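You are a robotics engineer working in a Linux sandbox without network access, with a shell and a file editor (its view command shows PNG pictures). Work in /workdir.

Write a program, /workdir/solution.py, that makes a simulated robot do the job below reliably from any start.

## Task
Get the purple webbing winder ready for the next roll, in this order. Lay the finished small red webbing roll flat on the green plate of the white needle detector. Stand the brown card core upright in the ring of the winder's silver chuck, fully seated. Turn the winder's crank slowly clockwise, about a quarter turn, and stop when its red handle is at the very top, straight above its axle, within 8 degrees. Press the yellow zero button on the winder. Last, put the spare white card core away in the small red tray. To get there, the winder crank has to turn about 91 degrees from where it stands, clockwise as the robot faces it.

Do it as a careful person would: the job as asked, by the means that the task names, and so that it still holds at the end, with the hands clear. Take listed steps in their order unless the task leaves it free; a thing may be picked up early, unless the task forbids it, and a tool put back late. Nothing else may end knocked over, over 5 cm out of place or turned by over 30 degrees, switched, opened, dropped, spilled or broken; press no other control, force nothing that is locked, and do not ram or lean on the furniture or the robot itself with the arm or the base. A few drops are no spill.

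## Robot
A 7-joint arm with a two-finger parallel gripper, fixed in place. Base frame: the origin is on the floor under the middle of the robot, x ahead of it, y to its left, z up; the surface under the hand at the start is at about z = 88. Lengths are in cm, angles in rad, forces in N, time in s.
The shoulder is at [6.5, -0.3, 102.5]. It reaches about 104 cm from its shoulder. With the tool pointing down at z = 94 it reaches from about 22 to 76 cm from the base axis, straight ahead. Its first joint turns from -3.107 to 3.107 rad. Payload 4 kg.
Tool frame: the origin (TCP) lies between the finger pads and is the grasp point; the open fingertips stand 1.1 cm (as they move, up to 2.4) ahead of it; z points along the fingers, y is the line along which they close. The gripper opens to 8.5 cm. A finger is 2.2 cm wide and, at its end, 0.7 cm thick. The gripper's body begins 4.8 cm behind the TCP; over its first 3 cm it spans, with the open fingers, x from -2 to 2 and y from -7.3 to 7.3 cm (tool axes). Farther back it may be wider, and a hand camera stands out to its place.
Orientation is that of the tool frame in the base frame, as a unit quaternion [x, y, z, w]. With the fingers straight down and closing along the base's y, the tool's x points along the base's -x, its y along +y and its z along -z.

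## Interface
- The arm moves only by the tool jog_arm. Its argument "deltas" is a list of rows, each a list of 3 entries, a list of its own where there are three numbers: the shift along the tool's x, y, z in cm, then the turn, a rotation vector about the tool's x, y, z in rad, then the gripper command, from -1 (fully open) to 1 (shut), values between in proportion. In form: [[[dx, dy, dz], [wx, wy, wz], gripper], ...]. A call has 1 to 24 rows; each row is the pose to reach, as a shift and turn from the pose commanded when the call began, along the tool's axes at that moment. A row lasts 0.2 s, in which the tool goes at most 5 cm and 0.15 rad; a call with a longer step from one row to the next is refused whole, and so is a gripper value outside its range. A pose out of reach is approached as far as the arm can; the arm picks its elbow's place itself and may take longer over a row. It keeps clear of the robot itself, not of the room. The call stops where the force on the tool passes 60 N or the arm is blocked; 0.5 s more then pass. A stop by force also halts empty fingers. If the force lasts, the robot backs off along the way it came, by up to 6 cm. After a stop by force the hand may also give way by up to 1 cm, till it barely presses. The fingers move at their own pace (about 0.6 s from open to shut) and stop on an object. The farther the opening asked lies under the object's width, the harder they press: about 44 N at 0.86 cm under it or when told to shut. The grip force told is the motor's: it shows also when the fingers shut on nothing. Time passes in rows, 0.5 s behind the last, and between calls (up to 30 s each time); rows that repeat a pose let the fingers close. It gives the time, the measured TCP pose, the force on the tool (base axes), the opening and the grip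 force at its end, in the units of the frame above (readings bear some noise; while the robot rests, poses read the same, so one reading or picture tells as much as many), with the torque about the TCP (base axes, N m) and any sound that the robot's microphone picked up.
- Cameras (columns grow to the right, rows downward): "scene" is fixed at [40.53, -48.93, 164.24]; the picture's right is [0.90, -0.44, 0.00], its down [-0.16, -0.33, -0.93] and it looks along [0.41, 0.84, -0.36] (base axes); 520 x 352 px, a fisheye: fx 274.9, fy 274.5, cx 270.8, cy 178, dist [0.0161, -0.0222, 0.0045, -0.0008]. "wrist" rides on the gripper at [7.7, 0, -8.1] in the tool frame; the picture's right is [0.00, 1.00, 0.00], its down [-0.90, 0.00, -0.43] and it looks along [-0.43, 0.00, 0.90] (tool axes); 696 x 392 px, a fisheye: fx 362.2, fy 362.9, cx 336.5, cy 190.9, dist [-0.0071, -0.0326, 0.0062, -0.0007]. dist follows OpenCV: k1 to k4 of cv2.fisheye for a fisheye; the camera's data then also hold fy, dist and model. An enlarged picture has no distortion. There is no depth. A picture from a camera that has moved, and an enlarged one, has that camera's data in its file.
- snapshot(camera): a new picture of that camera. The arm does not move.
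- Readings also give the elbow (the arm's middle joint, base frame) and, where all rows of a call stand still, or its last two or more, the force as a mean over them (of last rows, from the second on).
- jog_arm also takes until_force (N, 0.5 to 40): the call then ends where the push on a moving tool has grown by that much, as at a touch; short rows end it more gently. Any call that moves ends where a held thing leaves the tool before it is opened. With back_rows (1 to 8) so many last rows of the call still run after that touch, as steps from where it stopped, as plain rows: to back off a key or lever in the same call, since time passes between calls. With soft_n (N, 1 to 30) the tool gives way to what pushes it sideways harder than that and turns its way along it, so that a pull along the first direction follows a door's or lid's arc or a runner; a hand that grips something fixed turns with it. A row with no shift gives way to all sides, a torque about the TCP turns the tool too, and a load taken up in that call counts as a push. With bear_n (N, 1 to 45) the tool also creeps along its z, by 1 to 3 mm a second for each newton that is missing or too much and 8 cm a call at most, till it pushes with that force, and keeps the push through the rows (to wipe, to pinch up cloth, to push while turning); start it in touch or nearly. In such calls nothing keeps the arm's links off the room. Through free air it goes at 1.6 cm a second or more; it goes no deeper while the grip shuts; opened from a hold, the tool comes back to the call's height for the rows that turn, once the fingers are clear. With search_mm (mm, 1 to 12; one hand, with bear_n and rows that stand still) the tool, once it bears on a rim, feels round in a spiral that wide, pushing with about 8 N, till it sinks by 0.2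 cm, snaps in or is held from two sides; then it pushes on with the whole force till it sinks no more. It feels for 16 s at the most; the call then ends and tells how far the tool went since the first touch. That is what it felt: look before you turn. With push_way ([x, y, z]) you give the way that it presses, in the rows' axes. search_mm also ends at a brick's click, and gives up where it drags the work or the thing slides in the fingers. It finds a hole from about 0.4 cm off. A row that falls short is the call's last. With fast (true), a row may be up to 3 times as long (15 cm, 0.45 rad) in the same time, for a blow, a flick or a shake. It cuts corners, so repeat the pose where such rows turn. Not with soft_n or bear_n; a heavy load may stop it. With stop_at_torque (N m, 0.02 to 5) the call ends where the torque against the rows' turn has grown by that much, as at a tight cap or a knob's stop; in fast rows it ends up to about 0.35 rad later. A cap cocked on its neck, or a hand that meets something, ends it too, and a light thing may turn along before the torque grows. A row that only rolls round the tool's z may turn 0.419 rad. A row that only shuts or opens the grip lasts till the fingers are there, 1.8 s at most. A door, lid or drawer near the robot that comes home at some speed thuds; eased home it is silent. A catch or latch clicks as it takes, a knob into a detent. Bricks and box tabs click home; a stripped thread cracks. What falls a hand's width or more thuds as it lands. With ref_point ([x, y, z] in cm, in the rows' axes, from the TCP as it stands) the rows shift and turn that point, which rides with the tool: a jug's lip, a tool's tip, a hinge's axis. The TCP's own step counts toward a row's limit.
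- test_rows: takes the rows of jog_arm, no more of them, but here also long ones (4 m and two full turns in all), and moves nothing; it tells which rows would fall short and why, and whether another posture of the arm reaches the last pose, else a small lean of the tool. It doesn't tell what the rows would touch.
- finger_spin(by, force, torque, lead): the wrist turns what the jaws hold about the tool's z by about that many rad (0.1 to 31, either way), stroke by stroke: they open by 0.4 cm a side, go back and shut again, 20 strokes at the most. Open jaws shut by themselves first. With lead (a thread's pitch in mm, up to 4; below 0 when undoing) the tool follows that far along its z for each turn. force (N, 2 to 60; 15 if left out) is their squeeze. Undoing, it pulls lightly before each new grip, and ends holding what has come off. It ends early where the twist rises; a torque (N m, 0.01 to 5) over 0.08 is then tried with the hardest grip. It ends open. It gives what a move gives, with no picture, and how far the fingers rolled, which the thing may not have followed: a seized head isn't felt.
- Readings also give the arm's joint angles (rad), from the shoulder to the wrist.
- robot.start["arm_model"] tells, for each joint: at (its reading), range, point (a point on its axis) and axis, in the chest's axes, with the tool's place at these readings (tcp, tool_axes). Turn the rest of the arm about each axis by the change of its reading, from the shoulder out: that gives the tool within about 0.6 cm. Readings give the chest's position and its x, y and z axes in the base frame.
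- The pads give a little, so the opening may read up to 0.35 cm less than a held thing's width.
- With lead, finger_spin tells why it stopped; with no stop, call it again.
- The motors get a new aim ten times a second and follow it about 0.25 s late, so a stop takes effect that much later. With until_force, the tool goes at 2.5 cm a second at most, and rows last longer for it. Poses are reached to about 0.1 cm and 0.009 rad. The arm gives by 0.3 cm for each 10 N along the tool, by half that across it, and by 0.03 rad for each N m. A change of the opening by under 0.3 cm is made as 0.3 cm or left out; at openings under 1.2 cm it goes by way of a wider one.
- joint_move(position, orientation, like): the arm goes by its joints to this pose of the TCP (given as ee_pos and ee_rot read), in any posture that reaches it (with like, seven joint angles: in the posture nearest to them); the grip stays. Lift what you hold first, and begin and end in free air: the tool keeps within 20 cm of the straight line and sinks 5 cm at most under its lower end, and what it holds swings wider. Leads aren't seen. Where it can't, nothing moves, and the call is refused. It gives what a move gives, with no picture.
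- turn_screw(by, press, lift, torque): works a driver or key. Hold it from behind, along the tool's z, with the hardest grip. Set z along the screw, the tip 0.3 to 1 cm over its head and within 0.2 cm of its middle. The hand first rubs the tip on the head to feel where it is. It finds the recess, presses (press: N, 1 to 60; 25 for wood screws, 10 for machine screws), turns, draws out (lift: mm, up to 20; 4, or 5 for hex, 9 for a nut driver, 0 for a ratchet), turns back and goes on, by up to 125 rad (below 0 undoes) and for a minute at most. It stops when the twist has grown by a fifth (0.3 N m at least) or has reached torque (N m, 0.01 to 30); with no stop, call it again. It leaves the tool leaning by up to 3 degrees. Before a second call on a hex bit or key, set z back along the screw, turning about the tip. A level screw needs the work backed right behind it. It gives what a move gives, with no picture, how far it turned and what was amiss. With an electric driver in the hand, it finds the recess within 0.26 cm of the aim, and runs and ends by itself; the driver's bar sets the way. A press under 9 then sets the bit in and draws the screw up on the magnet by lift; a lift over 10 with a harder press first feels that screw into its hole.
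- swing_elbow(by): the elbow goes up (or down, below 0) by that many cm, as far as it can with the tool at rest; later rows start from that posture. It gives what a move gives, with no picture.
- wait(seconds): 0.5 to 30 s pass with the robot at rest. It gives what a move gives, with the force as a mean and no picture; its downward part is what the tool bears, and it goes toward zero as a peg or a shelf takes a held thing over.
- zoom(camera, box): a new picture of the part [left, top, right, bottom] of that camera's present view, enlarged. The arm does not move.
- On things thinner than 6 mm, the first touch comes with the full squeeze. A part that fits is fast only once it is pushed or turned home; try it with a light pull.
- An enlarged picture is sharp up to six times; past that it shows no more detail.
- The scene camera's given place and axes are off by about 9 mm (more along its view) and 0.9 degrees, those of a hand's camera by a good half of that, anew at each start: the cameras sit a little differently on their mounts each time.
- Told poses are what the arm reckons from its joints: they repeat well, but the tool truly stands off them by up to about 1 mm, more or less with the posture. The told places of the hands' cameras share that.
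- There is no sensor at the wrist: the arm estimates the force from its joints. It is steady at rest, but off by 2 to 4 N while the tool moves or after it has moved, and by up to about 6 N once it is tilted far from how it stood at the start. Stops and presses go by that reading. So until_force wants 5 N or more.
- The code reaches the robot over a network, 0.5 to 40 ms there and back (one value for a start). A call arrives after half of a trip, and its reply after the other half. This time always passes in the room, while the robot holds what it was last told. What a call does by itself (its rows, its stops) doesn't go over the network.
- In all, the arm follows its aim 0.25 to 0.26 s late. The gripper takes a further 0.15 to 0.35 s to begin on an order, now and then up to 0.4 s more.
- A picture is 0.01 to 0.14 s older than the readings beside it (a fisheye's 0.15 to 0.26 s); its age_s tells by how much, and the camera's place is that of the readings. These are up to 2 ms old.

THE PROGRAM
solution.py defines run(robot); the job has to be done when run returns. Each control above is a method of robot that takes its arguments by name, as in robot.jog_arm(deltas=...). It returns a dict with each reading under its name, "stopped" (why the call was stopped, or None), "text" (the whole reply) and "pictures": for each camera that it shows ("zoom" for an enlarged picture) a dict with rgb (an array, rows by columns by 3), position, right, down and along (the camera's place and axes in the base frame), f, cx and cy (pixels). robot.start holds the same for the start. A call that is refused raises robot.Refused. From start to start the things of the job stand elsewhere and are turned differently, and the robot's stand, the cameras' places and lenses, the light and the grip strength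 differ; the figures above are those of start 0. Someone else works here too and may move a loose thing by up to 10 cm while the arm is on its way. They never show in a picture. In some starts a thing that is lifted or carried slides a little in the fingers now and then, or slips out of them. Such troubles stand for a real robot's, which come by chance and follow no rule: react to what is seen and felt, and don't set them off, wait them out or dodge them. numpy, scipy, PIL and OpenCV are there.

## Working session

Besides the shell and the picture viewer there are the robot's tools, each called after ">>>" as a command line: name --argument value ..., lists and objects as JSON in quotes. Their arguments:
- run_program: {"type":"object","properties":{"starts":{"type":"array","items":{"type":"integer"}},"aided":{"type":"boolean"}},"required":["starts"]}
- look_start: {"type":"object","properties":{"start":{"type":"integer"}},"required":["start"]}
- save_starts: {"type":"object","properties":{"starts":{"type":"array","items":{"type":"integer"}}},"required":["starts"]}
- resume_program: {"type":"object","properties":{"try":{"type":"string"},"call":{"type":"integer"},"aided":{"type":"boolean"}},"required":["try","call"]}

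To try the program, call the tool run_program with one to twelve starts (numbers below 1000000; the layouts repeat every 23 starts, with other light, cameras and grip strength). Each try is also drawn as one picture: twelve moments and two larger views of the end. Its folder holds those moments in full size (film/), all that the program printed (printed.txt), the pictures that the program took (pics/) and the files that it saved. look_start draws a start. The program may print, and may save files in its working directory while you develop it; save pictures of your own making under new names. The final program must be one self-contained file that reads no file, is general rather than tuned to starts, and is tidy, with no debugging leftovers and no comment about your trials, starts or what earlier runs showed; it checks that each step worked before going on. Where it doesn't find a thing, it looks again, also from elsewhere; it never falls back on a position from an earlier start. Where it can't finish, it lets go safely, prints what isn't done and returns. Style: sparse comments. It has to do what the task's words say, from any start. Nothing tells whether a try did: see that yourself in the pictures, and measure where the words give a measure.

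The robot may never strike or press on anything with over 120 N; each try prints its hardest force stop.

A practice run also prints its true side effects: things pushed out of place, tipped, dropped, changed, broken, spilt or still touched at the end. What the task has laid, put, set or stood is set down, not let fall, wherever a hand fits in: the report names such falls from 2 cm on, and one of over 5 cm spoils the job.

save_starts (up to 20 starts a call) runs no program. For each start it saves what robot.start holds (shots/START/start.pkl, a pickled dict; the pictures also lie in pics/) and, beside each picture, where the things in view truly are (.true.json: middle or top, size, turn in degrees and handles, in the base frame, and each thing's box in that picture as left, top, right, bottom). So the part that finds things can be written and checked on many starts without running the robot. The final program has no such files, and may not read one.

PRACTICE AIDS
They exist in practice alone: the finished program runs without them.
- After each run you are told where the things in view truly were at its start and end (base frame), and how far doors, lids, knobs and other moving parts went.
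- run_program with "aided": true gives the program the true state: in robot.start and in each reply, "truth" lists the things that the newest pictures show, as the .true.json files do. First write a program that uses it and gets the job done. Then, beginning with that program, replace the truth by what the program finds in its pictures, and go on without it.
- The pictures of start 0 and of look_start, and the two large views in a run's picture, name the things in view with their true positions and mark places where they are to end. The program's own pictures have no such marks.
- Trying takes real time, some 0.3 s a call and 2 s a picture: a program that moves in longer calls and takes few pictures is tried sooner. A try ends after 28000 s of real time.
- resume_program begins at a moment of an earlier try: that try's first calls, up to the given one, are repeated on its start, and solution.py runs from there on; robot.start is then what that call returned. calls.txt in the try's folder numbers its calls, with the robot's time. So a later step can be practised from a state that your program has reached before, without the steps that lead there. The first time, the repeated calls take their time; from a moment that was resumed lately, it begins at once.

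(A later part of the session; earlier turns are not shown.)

>>> run_program --starts '[820001,820002,820003,820004,820005,820006,820007,820008,820009,820010,820011,820012]'

```text
start 820001: the program ran to its end; ended at 252 s after 129 calls; force stops 0; side effects: none; picture: runs/042_start820001/film.png
truly, at the start (base frame, cm): small webbing roll middle [55.8, 22.0, 101.8], turned 179.0 degrees; needle detector plate top [71.8, -23.0, 94.3], turned -90.0 degrees; card core middle [37.6, 43.3, 90.7], turned -36.0 degrees; winder chuck top [55.8, 22.0, 99.4], turned -1.0 degrees; winder crank middle [44.1, 26.0, 97.4], turned to 88.9 degrees (shut 0.0, open 360.0); webbing winder zero button middle [70.8, 22.0, 104.5], slid to -0.0 (shut 0.0, open 0.4); card core middle [40.3, 30.1, 90.7], turned -96.0 degrees; red tray middle [47.0, -11.3, 90.7], turned -177.0 degrees; winder chuck middle [55.8, 22.0, 99.5], turned to 88.9 degrees (shut 0.0, open 360.0)
truly, at the end (base frame, cm): small webbing roll middle [69.6, -23.0, 95.5], turned 165.0 degrees; needle detector plate top [71.8, -23.0, 94.3], turned -90.0 degrees; card core middle [55.7, 21.8, 102.1], turned 28.0 degrees; winder chuck top [55.8, 22.0, 99.4], turned 92.0 degrees; winder crank middle [44.1, 21.8, 101.5], turned to 182.2 degrees (shut 0.0, open 360.0); webbing winder zero button middle [70.8, 22.0, 104.5], slid to -0.0 (shut 0.0, open 0.4); card core middle [47.2, -11.4, 91.1], turned 160.0 degrees; red tray middle [47.0, -11.3, 90.7], turned -177.0 degrees; winder chuck middle [55.8, 22.0, 99.5], turned to 182.2 degrees (shut 0.0, open 360.0)
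truly, parts that move: winder crank turns from 0 (shut) to 360 (open) degrees: 88.9 at the start, 88.7 to 182.2 on the way, 182.2 at the end; webbing winder zero button slides from 0 (shut) to 4 (open) mm: -0 at the start, -0 to 4 on the way, -0 at the end; winder chuck turns from 0 (shut) to 360 (open) degrees: 88.9 at the start, 88.7 to 182.2 on the way, 182.2 at the end; counting scale sample button slides from 0 (shut) to 4 (open) mm: -0 at the start, -0 to -0 on the way, -0 at the end; sample size dial turns from 0 (shut) to 140 (open) degrees: 0 at the start, 0 to 0 on the way, 0 at the end; winder chuck turns from 0 (shut) to 360 (open) degrees: 88.9 at the start, 88.7 to 182.2 on the way, 182.2 at the end; detector gain dial turns from 0 (shut) to 140 (open) degrees: 0 at the start, 0 to 0 on the way, 0 at the end; needle detector power switch turns from 0 (shut) to 90 (open) degrees: 0 at the start, 0 to 0 on the way, 0 at the end

start 820002: the program ran to its end; ended at 319 s after 163 calls; force stops 0; side effects: none; picture: runs/042_start820002/film.png
truly, at the start (base frame, cm): small webbing roll middle [60.8, 27.0, 101.8], turned 179.0 degrees; needle detector plate top [76.8, -18.0, 94.3], turned -90.0 degrees; card core middle [43.0, 48.3, 90.7], turned -27.0 degrees; winder crank middle [49.1, 31.0, 97.4], turned to 88.9 degrees (shut 0.0, open 360.0); webbing winder zero button middle [75.8, 27.0, 104.5], slid to -0.0 (shut 0.0, open 0.4); card core middle [54.7, 49.4, 90.7], turned 30.0 degrees; red tray middle [36.7, -18.6, 90.7], turned -161.0 degrees
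truly, at the end (base frame, cm): small webbing roll middle [72.3, -17.9, 95.5], turned 178.0 degrees; needle detector plate top [76.8, -18.0, 94.3], turned -90.0 degrees; card core middle [60.6, 26.7, 102.1], turned 36.0 degrees; winder chuck top [60.8, 27.0, 99.4], turned 89.0 degrees; winder crank middle [49.1, 27.0, 101.5], turned to 179.1 degrees (shut 0.0, open 360.0); webbing winder zero button middle [75.8, 27.0, 104.5], slid to -0.0 (shut 0.0, open 0.4); card core middle [36.7, -18.6, 91.1], turned -59.0 degrees; red tray middle [36.7, -18.6, 90.7], turned -161.0 degrees; winder chuck middle [60.8, 27.0, 99.5], turned to 179.1 degrees (shut 0.0, open 360.0)
truly, parts that move: winder crank turns from 0 (shut) to 360 (open) degrees: 88.9 at the start, 87.6 to 179.2 on the way, 179.1 at the end; webbing winder zero button slides from 0 (shut) to 4 (open) mm: -0 at the start, -0 to 4 on the way, -0 at the end; winder chuck turns from 0 (shut) to 360 (open) degrees: 88.9 at the start, 88.7 to 179.1 on the way, 179.1 at the end; winder chuck turns from 0 (shut) to 360 (open) degrees: 88.9 at the start, 87.6 to 179.2 on the way, 179.1 at the end; counting scale sample button slides from 0 (shut) to 4 (open) mm: -0 at the start, -0 to -0 on the way, -0 at the end; sample size dial turns from 0 (shut) to 140 (open) degrees: 0 at the start, 0 to 0 on the way, 0 at the end; detector gain dial turns from 0 (shut) to 140 (open) degrees: 0 at the start, 0 to 0 on the way, 0 at the end; needle detector power switch turns from 0 (shut) to 90 (open) degrees: 0 at the start, 0 to 0 on the way, 0 at the end
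Trying again: the white core slipped out of the fingers.

start 820003: the program ran to its end; ended at 254 s after 132 calls; force stops 0; side effects: none; picture: runs/042_start820003/film.png
truly, at the start (base frame, cm): small webbing roll middle [50.8, 27.0, 101.8], turned 179.0 degrees; needle detector plate top [66.8, -18.0, 94.3], turned -90.0 degrees; card core middle [35.8, 23.4, 90.7], turned 30.0 degrees; winder chuck top [50.8, 27.0, 99.4], turned -1.0 degrees; winder crank middle [39.1, 31.0, 97.4], turned to 88.9 degrees (shut 0.0, open 360.0); webbing winder zero button middle [65.8, 27.0, 104.5], slid to -0.0 (shut 0.0, open 0.4); card core middle [25.2, 52.5, 90.7], turned -107.0 degrees; red tray middle [33.7, -10.3, 90.7], turned -109.0 degrees; winder chuck middle [50.8, 27.0, 99.5], turned to 88.9 degrees (shut 0.0, open 360.0)
truly, at the end (base frame, cm): small webbing roll middle [64.7, -17.8, 95.5], turned 136.0 degrees; needle detector plate top [66.8, -18.0, 94.3], turned -90.0 degrees; card core middle [50.8, 26.9, 102.1], turned 109.0 degrees; winder chuck top [50.8, 27.0, 99.4], turned 90.0 degrees; winder crank middle [39.1, 27.0, 101.5], turned to 179.6 degrees (shut 0.0, open 360.0); webbing winder zero button middle [65.8, 27.0, 104.5], slid to -0.0 (shut 0.0, open 0.4); card core middle [33.6, -10.4, 91.1], turned 148.0 degrees; red tray middle [33.7, -10.3, 90.7], turned -109.0 degrees; winder chuck middle [50.8, 27.0, 99.5], turned to 179.6 degrees (shut 0.0, open 360.0)
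truly, parts that move: winder crank turns from 0 (shut) to 360 (open) degrees: 88.9 at the start, 88.7 to 179.6 on the way, 179.6 at the end; webbing winder zero button slides from 0 (shut) to 4 (open) mm: -0 at the start, -0 to 4 on the way, -0 at the end; winder chuck turns from 0 (shut) to 360 (open) degrees: 88.9 at the start, 88.7 to 179.6 on the way, 179.6 at the end; counting scale sample button slides from 0 (shut) to 4 (open) mm: -0 at the start, -0 to -0 on the way, -0 at the end; detector gain dial turns from 0 (shut) to 140 (open) degrees: 0 at the start, 0 to 0 on the way, 0 at the end; needle detector power switch turns from 0 (shut) to 90 (open) degrees: 0 at the start, 0 to 0 on the way, 0 at the end; sample size dial turns from 0 (shut) to 140 (open) degrees: 0 at the start, 0 to 0 on the way, 0 at the end; supply platter turns from 0 (shut) to 360 (open) degrees: -0 at the start, -70.5 to -0 on the way, -70.5 at the end

start 820004: the program ran to its end; ended at 258 s after 132 calls; force stops 0; side effects: none; picture: runs/042_start820004/film.png
truly, at the start (base frame, cm): small webbing roll middle [50.8, 27.0, 101.8], turned 179.0 degrees; needle detector plate top [66.8, -18.0, 94.3], turned -90.0 degrees; card core middle [23.2, 46.8, 90.7], turned -65.0 degrees; winder chuck top [50.8, 27.0, 99.4], turned -1.0 degrees; winder crank middle [39.1, 31.0, 97.4], turned to 88.9 degrees (shut 0.0, open 360.0); webbing winder zero button middle [65.8, 27.0, 104.5], slid to -0.0 (shut 0.0, open 0.4); card core middle [65.1, 42.4, 90.7], turned -118.0 degrees; red tray middle [27.7, 18.0, 90.7], turned 91.0 degrees; winder chuck middle [50.8, 27.0, 99.5], turned to 88.9 degrees (shut 0.0, open 360.0)
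truly, at the end (base frame, cm): small webbing roll middle [64.8, -17.9, 95.5], turned 133.0 degrees; needle detector plate top [66.8, -18.0, 94.3], turned -90.0 degrees; card core middle [51.0, 26.9, 102.1], turned -14.0 degrees; winder chuck top [50.8, 27.0, 99.4], turned 93.0 degrees; winder crank middle [39.1, 26.8, 101.5], turned to 183.3 degrees (shut 0.0, open 360.0); webbing winder zero button middle [65.8, 27.0, 104.5], slid to -0.0 (shut 0.0, open 0.4); card core middle [27.8, 18.1, 91.1], turned -177.0 degrees; red tray middle [27.7, 18.0, 90.7], turned 91.0 degrees; winder chuck middle [50.8, 27.0, 99.5], turned to 183.3 degrees (shut 0.0, open 360.0)
truly, parts that move: winder crank turns from 0 (shut) to 360 (open) degrees: 88.9 at the start, 88.6 to 183.3 on the way, 183.3 at the end; webbing winder zero button slides from 0 (shut) to 4 (open) mm: -0 at the start, -0 to 4 on the way, -0 at the end; winder chuck turns from 0 (shut) to 360 (open) degrees: 88.9 at the start, 88.6 to 183.3 on the way, 183.3 at the end; counting scale sample button slides from 0 (shut) to 4 (open) mm: -0 at the start, -0 to -0 on the way, -0 at the end; detector gain dial turns from 0 (shut) to 140 (open) degrees: 0 at the start, 0 to 0 on the way, 0 at the end; needle detector power switch turns from 0 (shut) to 90 (open) degrees: 0 at the start, 0 to 0 on the way, 0 at the end; sample size dial turns from 0 (shut) to 140 (open) degrees: 0 at the start, 0 to 0 on the way, 0 at the end; supply platter turns from 0 (shut) to 360 (open) degrees: -0 at the start, -73.3 to -0 on the way, -73.3 at the end

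start 820005: the program ran to its end; ended at 275 s after 137 calls; force stops 0; side effects: none; picture: runs/042_start820005/film.png
truly, at the start (base frame, cm): small webbing roll middle [60.8, 32.0, 101.8], turned 179.0 degrees; needle detector plate top [76.8, -13.0, 94.3], turned -90.0 degrees; card core middle [41.4, 36.4, 90.7], turned -135.0 degrees; winder chuck top [60.8, 32.0, 99.4], turned -1.0 degrees; winder crank middle [49.1, 36.0, 97.4], turned to 88.9 degrees (shut 0.0, open 360.0); webbing winder zero button middle [75.8, 32.0, 104.5], slid to -0.0 (shut 0.0, open 0.4); card core middle [42.6, 56.6, 90.7], turned -132.0 degrees; red tray middle [37.3, -6.6, 90.7], turned -33.0 degrees; winder chuck middle [60.8, 32.0, 99.5], turned to 88.9 degrees (shut 0.0, open 360.0)
truly, at the end (base frame, cm): small webbing roll middle [74.3, -13.1, 95.5], turned 179.0 degrees; needle detector plate top [76.8, -13.0, 94.3], turned -90.0 degrees; card core middle [60.8, 32.0, 102.1], turned -47.0 degrees; winder chuck top [60.8, 32.0, 99.4], turned 89.0 degrees; winder crank middle [49.1, 32.0, 101.5], turned to 179.0 degrees (shut 0.0, open 360.0); webbing winder zero button middle [75.8, 32.0, 104.5], slid to -0.0 (shut 0.0, open 0.4); card core middle [37.2, -6.7, 91.1], turned -148.0 degrees; red tray middle [37.3, -6.6, 90.7], turned -33.0 degrees; winder chuck middle [60.8, 32.0, 99.5], turned to 179.0 degrees (shut 0.0, open 360.0)
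truly, parts that move: winder crank turns from 0 (shut) to 360 (open) degrees: 88.9 at the start, 87.8 to 179 on the way, 179 at the end; webbing winder zero button slides from 0 (shut) to 4 (open) mm: -0 at the start, -0 to 4 on the way, -0 at the end; winder chuck turns from 0 (shut) to 360 (open) degrees: 88.9 at the start, 87.8 to 179 on the way, 179 at the end; counting scale sample button slides from 0 (shut) to 4 (open) mm: -0 at the start, -0 to -0 on the way, -0 at the end; detector gain dial turns from 0 (shut) to 140 (open) degrees: 0 at the start, 0 to 0 on the way, 0 at the end; needle detector power switch turns from 0 (shut) to 90 (open) degrees: 0 at the start, 0 to 0 on the way, 0 at the end; sample size dial turns from 0 (shut) to 140 (open) degrees: 0 at the start, 0 to 0 on the way, 0 at the end; supply platter turns from 0 (shut) to 360 (open) degrees: -0 at the start, -70.3 to -0 on the way, -70.3 at the end

start 820006: the program ran to its end; ended at 246 s after 125 calls; force stops 0; side effects: none; picture: runs/042_start820006/film.png
truly, at the start (base frame, cm): small webbing roll middle [50.8, 27.0, 101.8], turned 179.0 degrees; needle detector plate top [66.8, -18.0, 94.3], turned -90.0 degrees; card core middle [31.3, 30.9, 90.7], turned -77.0 degrees; winder chuck top [50.8, 27.0, 99.4], turned -1.0 degrees; winder crank middle [39.1, 31.0, 97.4], turned to 88.9 degrees (shut 0.0, open 360.0); webbing winder zero button middle [65.8, 27.0, 104.5], slid to -0.0 (shut 0.0, open 0.4); card core middle [29.9, 39.6, 90.7], turned 20.0 degrees; red tray middle [38.5, -0.2, 90.7], turned 96.0 degrees; winder chuck middle [50.8, 27.0, 99.5], turned to 88.9 degrees (shut 0.0, open 360.0)
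truly, at the end (base frame, cm): small webbing roll middle [64.8, -17.9, 95.5], turned 135.0 degrees; needle detector plate top [66.8, -18.0, 94.3], turned -90.0 degrees; card core middle [51.0, 26.9, 102.1], turned -20.0 degrees; winder chuck top [50.8, 27.0, 99.4], turned 92.0 degrees; winder crank middle [39.1, 26.9, 101.5], turned to 181.8 degrees (shut 0.0, open 360.0); webbing winder zero button middle [65.8, 27.0, 104.5], slid to -0.0 (shut 0.0, open 0.4); card core middle [38.4, 0.0, 91.1], turned -40.0 degrees; red tray middle [38.5, -0.2, 90.7], turned 96.0 degrees; winder chuck middle [50.8, 27.0, 99.5], turned to 181.8 degrees (shut 0.0, open 360.0)
truly, parts that move: winder crank turns from 0 (shut) to 360 (open) degrees: 88.9 at the start, 88.8 to 181.8 on the way, 181.8 at the end; webbing winder zero button slides from 0 (shut) to 4 (open) mm: -0 at the start, -0 to 4 on the way, -0 at the end; winder chuck turns from 0 (shut) to 360 (open) degrees: 88.9 at the start, 88.8 to 181.8 on the way, 181.8 at the end; counting scale sample button slides from 0 (shut) to 4 (open) mm: -0 at the start, -0 to -0 on the way, -0 at the end; winder chuck turns from 0 (shut) to 360 (open) degrees: 88.9 at the start, 88.8 to 181.8 on the way, 181.8 at the end; detector gain dial turns from 0 (shut) to 140 (open) degrees: 0 at the start, 0 to 0 on the way, 0 at the end; needle detector power switch turns from 0 (shut) to 90 (open) degrees: 0 at the start, 0 to 0 on the way, 0 at the end; sample size dial turns from 0 (shut) to 140 (open) degrees: 0 at the start, 0 to 0 on the way, 0 at the end

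start 820007: the program ran to its end; ended at 260 s after 135 calls; force stops 0; side effects: none; picture: runs/042_start820007/film.png
truly, at the start (base frame, cm): small webbing roll middle [50.8, 27.0, 101.8], turned 179.0 degrees; needle detector plate top [66.8, -18.0, 94.3], turned -90.0 degrees; card core middle [28.2, 38.0, 90.7], turned 174.0 degrees; winder chuck top [50.8, 27.0, 99.4], turned -1.0 degrees; winder crank middle [39.1, 31.0, 97.4], turned to 88.9 degrees (shut 0.0, open 360.0); card core middle [39.6, 45.7, 90.7], turned -140.0 degrees; red tray middle [33.8, 13.4, 90.7], turned 19.0 degrees; winder chuck middle [50.8, 27.0, 99.5], turned to 88.9 degrees (shut 0.0, open 360.0); needle detector power switch middle [80.7, -2.0, 101.5], turned to 0.0 degrees (shut 0.0, open 90.0)
truly, at the end (base frame, cm): small webbing roll middle [64.5, -17.9, 95.5], turned 133.0 degrees; needle detector plate top [66.8, -18.0, 94.3], turned -90.0 degrees; card core middle [51.0, 27.0, 102.1], turned -128.0 degrees; winder chuck top [50.8, 27.0, 99.4], turned 89.0 degrees; winder crank middle [39.1, 27.1, 101.5], turned to 178.6 degrees (shut 0.0, open 360.0); webbing winder zero button middle [65.8, 27.0, 104.5], slid to -0.0 (shut 0.0, open 0.4); card core middle [33.7, 13.3, 91.1], turned -110.0 degrees; red tray middle [33.8, 13.4, 90.7], turned 19.0 degrees; winder chuck middle [50.8, 27.0, 99.5], turned to 178.6 degrees (shut 0.0, open 360.0)
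truly, parts that move: winder crank turns from 0 (shut) to 360 (open) degrees: 88.9 at the start, 86.8 to 178.7 on the way, 178.6 at the end; winder chuck turns from 0 (shut) to 360 (open) degrees: 88.9 at the start, 86.8 to 178.7 on the way, 178.6 at the end; needle detector power switch turns from 0 (shut) to 90 (open) degrees: 0 at the start, 0 to 0 on the way, 0 at the end; webbing winder zero button slides from 0 (shut) to 4 (open) mm: -0 at the start, -0 to 4 on the way, -0 at the end; counting scale sample button slides from 0 (shut) to 4 (open) mm: -0 at the start, -0 to -0 on the way, -0 at the end; winder chuck turns from 0 (shut) to 360 (open) degrees: 88.9 at the start, 88.8 to 178.6 on the way, 178.6 at the end; detector gain dial turns from 0 (shut) to 140 (open) degrees: 0 at the start, 0 to 0 on the way, 0 at the end; sample size dial turns from 0 (shut) to 140 (open) degrees: 0 at the start, 0 to 0 on the way, 0 at the end

start 820008: the program ran to its end; ended at 246 s after 125 calls; force stops 0; side effects: none; picture: runs/042_start820008/film.png
truly, at the start (base frame, cm): small webbing roll middle [60.8, 27.0, 101.8], turned 179.0 degrees; needle detector plate top [76.8, -18.0, 94.3], turned -90.0 degrees; card core middle [37.9, 16.1, 90.7], turned -81.0 degrees; winder chuck top [60.8, 27.0, 99.4], turned -1.0 degrees; winder crank middle [49.1, 31.0, 97.4], turned to 88.9 degrees (shut 0.0, open 360.0); webbing winder zero button middle [75.8, 27.0, 104.5], slid to -0.0 (shut 0.0, open 0.4); card core middle [50.9, 41.4, 90.7], turned 80.0 degrees; red tray middle [37.9, 0.0, 90.7], turned 29.0 degrees; winder chuck middle [60.8, 27.0, 99.5], turned to 88.9 degrees (shut 0.0, open 360.0)
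truly, at the end (base frame, cm): small webbing roll middle [72.6, -17.9, 95.5], turned -166.0 degrees; needle detector plate top [76.8, -18.0, 94.3], turned -90.0 degrees; card core middle [60.6, 26.9, 102.1], turned 11.0 degrees; winder chuck top [60.8, 27.0, 99.4], turned 91.0 degrees; winder crank middle [49.1, 26.9, 101.5], turned to 181.0 degrees (shut 0.0, open 360.0); webbing winder zero button middle [75.8, 27.0, 104.5], slid to -0.0 (shut 0.0, open 0.4); card core middle [38.0, 0.2, 91.1], turned 5.0 degrees; red tray middle [37.9, 0.0, 90.7], turned 29.0 degrees; winder chuck middle [60.8, 27.0, 99.5], turned to 181.0 degrees (shut 0.0, open 360.0)
truly, parts that move: winder crank turns from 0 (shut) to 360 (open) degrees: 88.9 at the start, 88.8 to 181 on the way, 181 at the end; webbing winder zero button slides from 0 (shut) to 4 (open) mm: -0 at the start, -0 to 4 on the way, -0 at the end; winder chuck turns from 0 (shut) to 360 (open) degrees: 88.9 at the start, 88.8 to 181 on the way, 181 at the end; counting scale sample button slides from 0 (shut) to 4 (open) mm: -0 at the start, -0 to -0 on the way, -0 at the end; sample size dial turns from 0 (shut) to 140 (open) degrees: 0 at the start, 0 to 0 on the way, 0 at the end; detector gain dial turns from 0 (shut) to 140 (open) degrees: 0 at the start, 0 to 0 on the way, 0 at the end; needle detector power switch turns from 0 (shut) to 90 (open) degrees: 0 at the start, 0 to 0 on the way, 0 at the end; supply platter turns from 0 (shut) to 360 (open) degrees: -0 at the start, -71.8 to -0 on the way, -71.8 at the end

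start 820009: the program ran to its end; ended at 249 s after 127 calls; force stops 0; side effects: none; picture: runs/042_start820009/film.png
truly, at the start (base frame, cm): small webbing roll middle [50.8, 27.0, 101.8], turned 179.0 degrees; needle detector plate top [66.8, -18.0, 94.3], turned -90.0 degrees; card core middle [25.6, 40.1, 90.7], turned -148.0 degrees; winder chuck top [50.8, 27.0, 99.4], turned -1.0 degrees; winder crank middle [39.1, 31.0, 97.4], turned to 88.9 degrees (shut 0.0, open 360.0); card core middle [35.9, 38.4, 90.7], turned 160.0 degrees; red tray middle [27.0, 6.6, 90.7], turned -105.0 degrees; winder chuck middle [50.8, 27.0, 99.5], turned to 88.9 degrees (shut 0.0, open 360.0); detector test card middle [31.8, -32.0, 88.4], turned -90.0 degrees; needle detector power switch middle [80.7, -2.0, 101.5], turned to 0.0 degrees (shut 0.0, open 90.0)
truly, at the end (base frame, cm): small webbing roll middle [64.7, -17.7, 95.5], turned 134.0 degrees; needle detector plate top [66.8, -18.0, 94.3], turned -90.0 degrees; card core middle [51.0, 26.9, 102.1], turned -104.0 degrees; winder chuck top [50.8, 27.0, 99.4], turned 89.0 degrees; winder crank middle [39.1, 27.1, 101.5], turned to 178.8 degrees (shut 0.0, open 360.0); webbing winder zero button middle [65.8, 27.0, 104.5], slid to -0.0 (shut 0.0, open 0.4); card core middle [26.9, 6.9, 91.1], turned 115.0 degrees; red tray middle [27.0, 6.6, 90.7], turned -106.0 degrees; winder chuck middle [50.8, 27.0, 99.5], turned to 178.8 degrees (shut 0.0, open 360.0)
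truly, parts that move: winder crank turns from 0 (shut) to 360 (open) degrees: 88.9 at the start, 88.4 to 178.8 on the way, 178.8 at the end; winder chuck turns from 0 (shut) to 360 (open) degrees: 88.9 at the start, 88.4 to 178.8 on the way, 178.8 at the end; needle detector power switch turns from 0 (shut) to 90 (open) degrees: 0 at the start, 0 to 0 on the way, 0 at the end; webbing winder zero button slides from 0 (shut) to 4 (open) mm: -0 at the start, -0 to 4 on the way, -0 at the end; counting scale sample button slides from 0 (shut) to 4 (open) mm: -0 at the start, -0 to -0 on the way, -0 at the end; winder chuck turns from 0 (shut) to 360 (open) degrees: 88.9 at the start, 88.7 to 178.8 on the way, 178.8 at the end; detector gain dial turns from 0 (shut) to 140 (open) degrees: 0 at the start, 0 to 0 on the way, 0 at the end; sample size dial turns from 0 (shut) to 140 (open) degrees: 0 at the start, 0 to 0 on the way, 0 at the end

start 820010: the program ran to its end; ended at 250 s after 128 calls; force stops 0; side effects: none; picture: runs/042_start820010/film.png
truly, at the start (base frame, cm): small webbing roll middle [55.8, 27.0, 101.8], turned 179.0 degrees; needle detector plate top [71.8, -18.0, 94.3], turned -90.0 degrees; card core middle [28.3, 36.2, 90.7], turned 161.0 degrees; winder chuck top [55.8, 27.0, 99.4], turned -1.0 degrees; winder crank middle [44.1, 31.0, 97.4], turned to 88.9 degrees (shut 0.0, open 360.0); card core middle [44.4, 49.3, 90.7], turned -173.0 degrees; red tray middle [38.9, -2.4, 90.7], turned 98.0 degrees
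truly, at the end (base frame, cm): small webbing roll middle [69.5, -17.9, 95.5], turned 134.0 degrees; needle detector plate top [71.8, -18.0, 94.3], turned -90.0 degrees; card core middle [55.7, 26.7, 102.1], turned -138.0 degrees; winder chuck top [55.8, 27.0, 99.4], turned 89.0 degrees; winder crank middle [44.1, 27.1, 101.5], turned to 178.7 degrees (shut 0.0, open 360.0); webbing winder zero button middle [70.8, 27.0, 104.5], slid to -0.0 (shut 0.0, open 0.4); card core middle [38.9, -2.6, 91.1], turned 127.0 degrees; red tray middle [38.9, -2.4, 90.7], turned 98.0 degrees; winder chuck middle [55.8, 27.0, 99.5], turned to 178.7 degrees (shut 0.0, open 360.0)
truly, parts that move: winder crank turns from 0 (shut) to 360 (open) degrees: 88.9 at the start, 87.9 to 178.7 on the way, 178.7 at the end; winder chuck turns from 0 (shut) to 360 (open) degrees: 88.9 at the start, 87.9 to 178.7 on the way, 178.7 at the end; webbing winder zero button slides from 0 (shut) to 4 (open) mm: -0 at the start, -0 to 4 on the way, -0 at the end; counting scale sample button slides from 0 (shut) to 4 (open) mm: -0 at the start, -0 to -0 on the way, -0 at the end; detector gain dial turns from 0 (shut) to 140 (open) degrees: 0 at the start, 0 to 0 on the way, 0 at the end; needle detector power switch turns from 0 (shut) to 90 (open) degrees: 0 at the start, 0 to 0 on the way, 0 at the end; sample size dial turns from 0 (shut) to 140 (open) degrees: 0 at the start, 0 to 0 on the way, 0 at the end; supply platter turns from 0 (shut) to 360 (open) degrees: -0 at the start, -69.2 to -0 on the way, -69.2 at the end

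start 820011: the program ran to its end; ended at 250 s after 129 calls; force stops 0; side effects: none; picture: runs/042_start820011/film.png
truly, at the start (base frame, cm): small webbing roll middle [60.8, 22.0, 101.8], turned 179.0 degrees; needle detector plate top [76.8, -23.0, 94.3], turned -90.0 degrees; card core middle [40.0, 27.5, 90.7], turned 76.0 degrees; winder chuck top [60.8, 22.0, 99.4], turned -1.0 degrees; winder crank middle [49.1, 26.0, 97.4], turned to 88.9 degrees (shut 0.0, open 360.0); webbing winder zero button middle [75.8, 22.0, 104.5], slid to -0.0 (shut 0.0, open 0.4); card core middle [65.6, 36.8, 90.7], turned 170.0 degrees; red tray middle [38.8, -6.3, 90.7], turned 38.0 degrees; winder chuck middle [60.8, 22.0, 99.5], turned to 88.9 degrees (shut 0.0, open 360.0)
truly, at the end (base frame, cm): small webbing roll middle [70.8, -23.1, 95.5], turned 180.0 degrees; needle detector plate top [76.8, -23.0, 94.3], turned -90.0 degrees; card core middle [60.9, 22.1, 102.1], turned 154.0 degrees; winder chuck top [60.8, 22.0, 99.4], turned 91.0 degrees; winder crank middle [49.1, 21.9, 101.5], turned to 181.4 degrees (shut 0.0, open 360.0); webbing winder zero button middle [75.8, 22.0, 104.5], slid to -0.0 (shut 0.0, open 0.4); card core middle [38.8, -6.3, 91.1], turned 111.0 degrees; red tray middle [38.8, -6.3, 90.7], turned 38.0 degrees; winder chuck middle [60.8, 22.0, 99.5], turned to 181.4 degrees (shut 0.0, open 360.0)
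truly, parts that move: winder crank turns from 0 (shut) to 360 (open) degrees: 88.9 at the start, 88.8 to 181.4 on the way, 181.4 at the end; webbing winder zero button slides from 0 (shut) to 4 (open) mm: -0 at the start, -0 to 4 on the way, -0 at the end; winder chuck turns from 0 (shut) to 360 (open) degrees: 88.9 at the start, 88.8 to 181.4 on the way, 181.4 at the end; counting scale sample button slides from 0 (shut) to 4 (open) mm: -0 at the start, -0 to -0 on the way, -0 at the end; sample size dial turns from 0 (shut) to 140 (open) degrees: 0 at the start, 0 to 0 on the way, 0 at the end; winder chuck turns from 0 (shut) to 360 (open) degrees: 88.9 at the start, 88.8 to 181.4 on the way, 181.4 at the end; detector gain dial turns from 0 (shut) to 140 (open) degrees: 0 at the start, 0 to 0 on the way, 0 at the end; needle detector power switch turns from 0 (shut) to 90 (open) degrees: 0 at the start, 0 to 0 on the way, 0 at the end

start 820012: the program ran to its end; ended at 255 s after 130 calls; force stops 0; side effects: none; picture: runs/042_start820012/film.png
truly, at the start (base frame, cm): small webbing roll middle [60.8, 27.0, 101.8], turned 179.0 degrees; needle detector plate top [76.8, -18.0, 94.3], turned -90.0 degrees; card core middle [41.1, 28.5, 90.7], turned 143.0 degrees; winder chuck top [60.8, 27.0, 99.4], turned -1.0 degrees; winder crank middle [49.1, 31.0, 97.4], turned to 88.9 degrees (shut 0.0, open 360.0); webbing winder zero button middle [75.8, 27.0, 104.5], slid to -0.0 (shut 0.0, open 0.4); card core middle [53.4, 48.7, 90.7], turned 91.0 degrees; red tray middle [54.3, 5.6, 90.7], turned -6.0 degrees
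truly, at the end (base frame, cm): small webbing roll middle [72.8, -18.1, 95.5], turned -165.0 degrees; needle detector plate top [76.8, -18.0, 94.3], turned -90.0 degrees; card core middle [60.7, 26.8, 102.1], turned -139.0 degrees; winder chuck top [60.8, 27.0, 99.4], turned 92.0 degrees; winder crank middle [49.1, 26.9, 101.5], turned to 181.7 degrees (shut 0.0, open 360.0); webbing winder zero button middle [75.8, 27.0, 104.5], slid to -0.0 (shut 0.0, open 0.4); card core middle [54.5, 5.5, 91.1], turned 106.0 degrees; red tray middle [54.4, 5.6, 90.7], turned -6.0 degrees; winder chuck middle [60.8, 27.0, 99.5], turned to 181.7 degrees (shut 0.0, open 360.0)
truly, parts that move: winder crank turns from 0 (shut) to 360 (open) degrees: 88.9 at the start, 88.8 to 181.7 on the way, 181.7 at the end; webbing winder zero button slides from 0 (shut) to 4 (open) mm: -0 at the start, -0 to 4 on the way, -0 at the end; winder chuck turns from 0 (shut) to 360 (open) degrees: 88.9 at the start, 88.8 to 181.7 on the way, 181.7 at the end; counting scale sample button slides from 0 (shut) to 4 (open) mm: -0 at the start, -0 to -0 on the way, -0 at the end; sample size dial turns from 0 (shut) to 140 (open) degrees: 0 at the start, 0 to 0 on the way, 0 at the end; detector gain dial turns from 0 (shut) to 140 (open) degrees: 0 at the start, 0 to 0 on the way, 0 at the end; needle detector power switch turns from 0 (shut) to 90 (open) degrees: 0 at the start, 0 to 0 on the way, 0 at the end; supply platter turns from 0 (shut) to 360 (open) degrees: -0 at the start, -72 to -0 on the way, -72 at the end
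```

```bash
cd /workdir && cp -r src /tmp/src_b11 && cmp <(cat src/*.py) solution.py && echo same
```

```text
same
```

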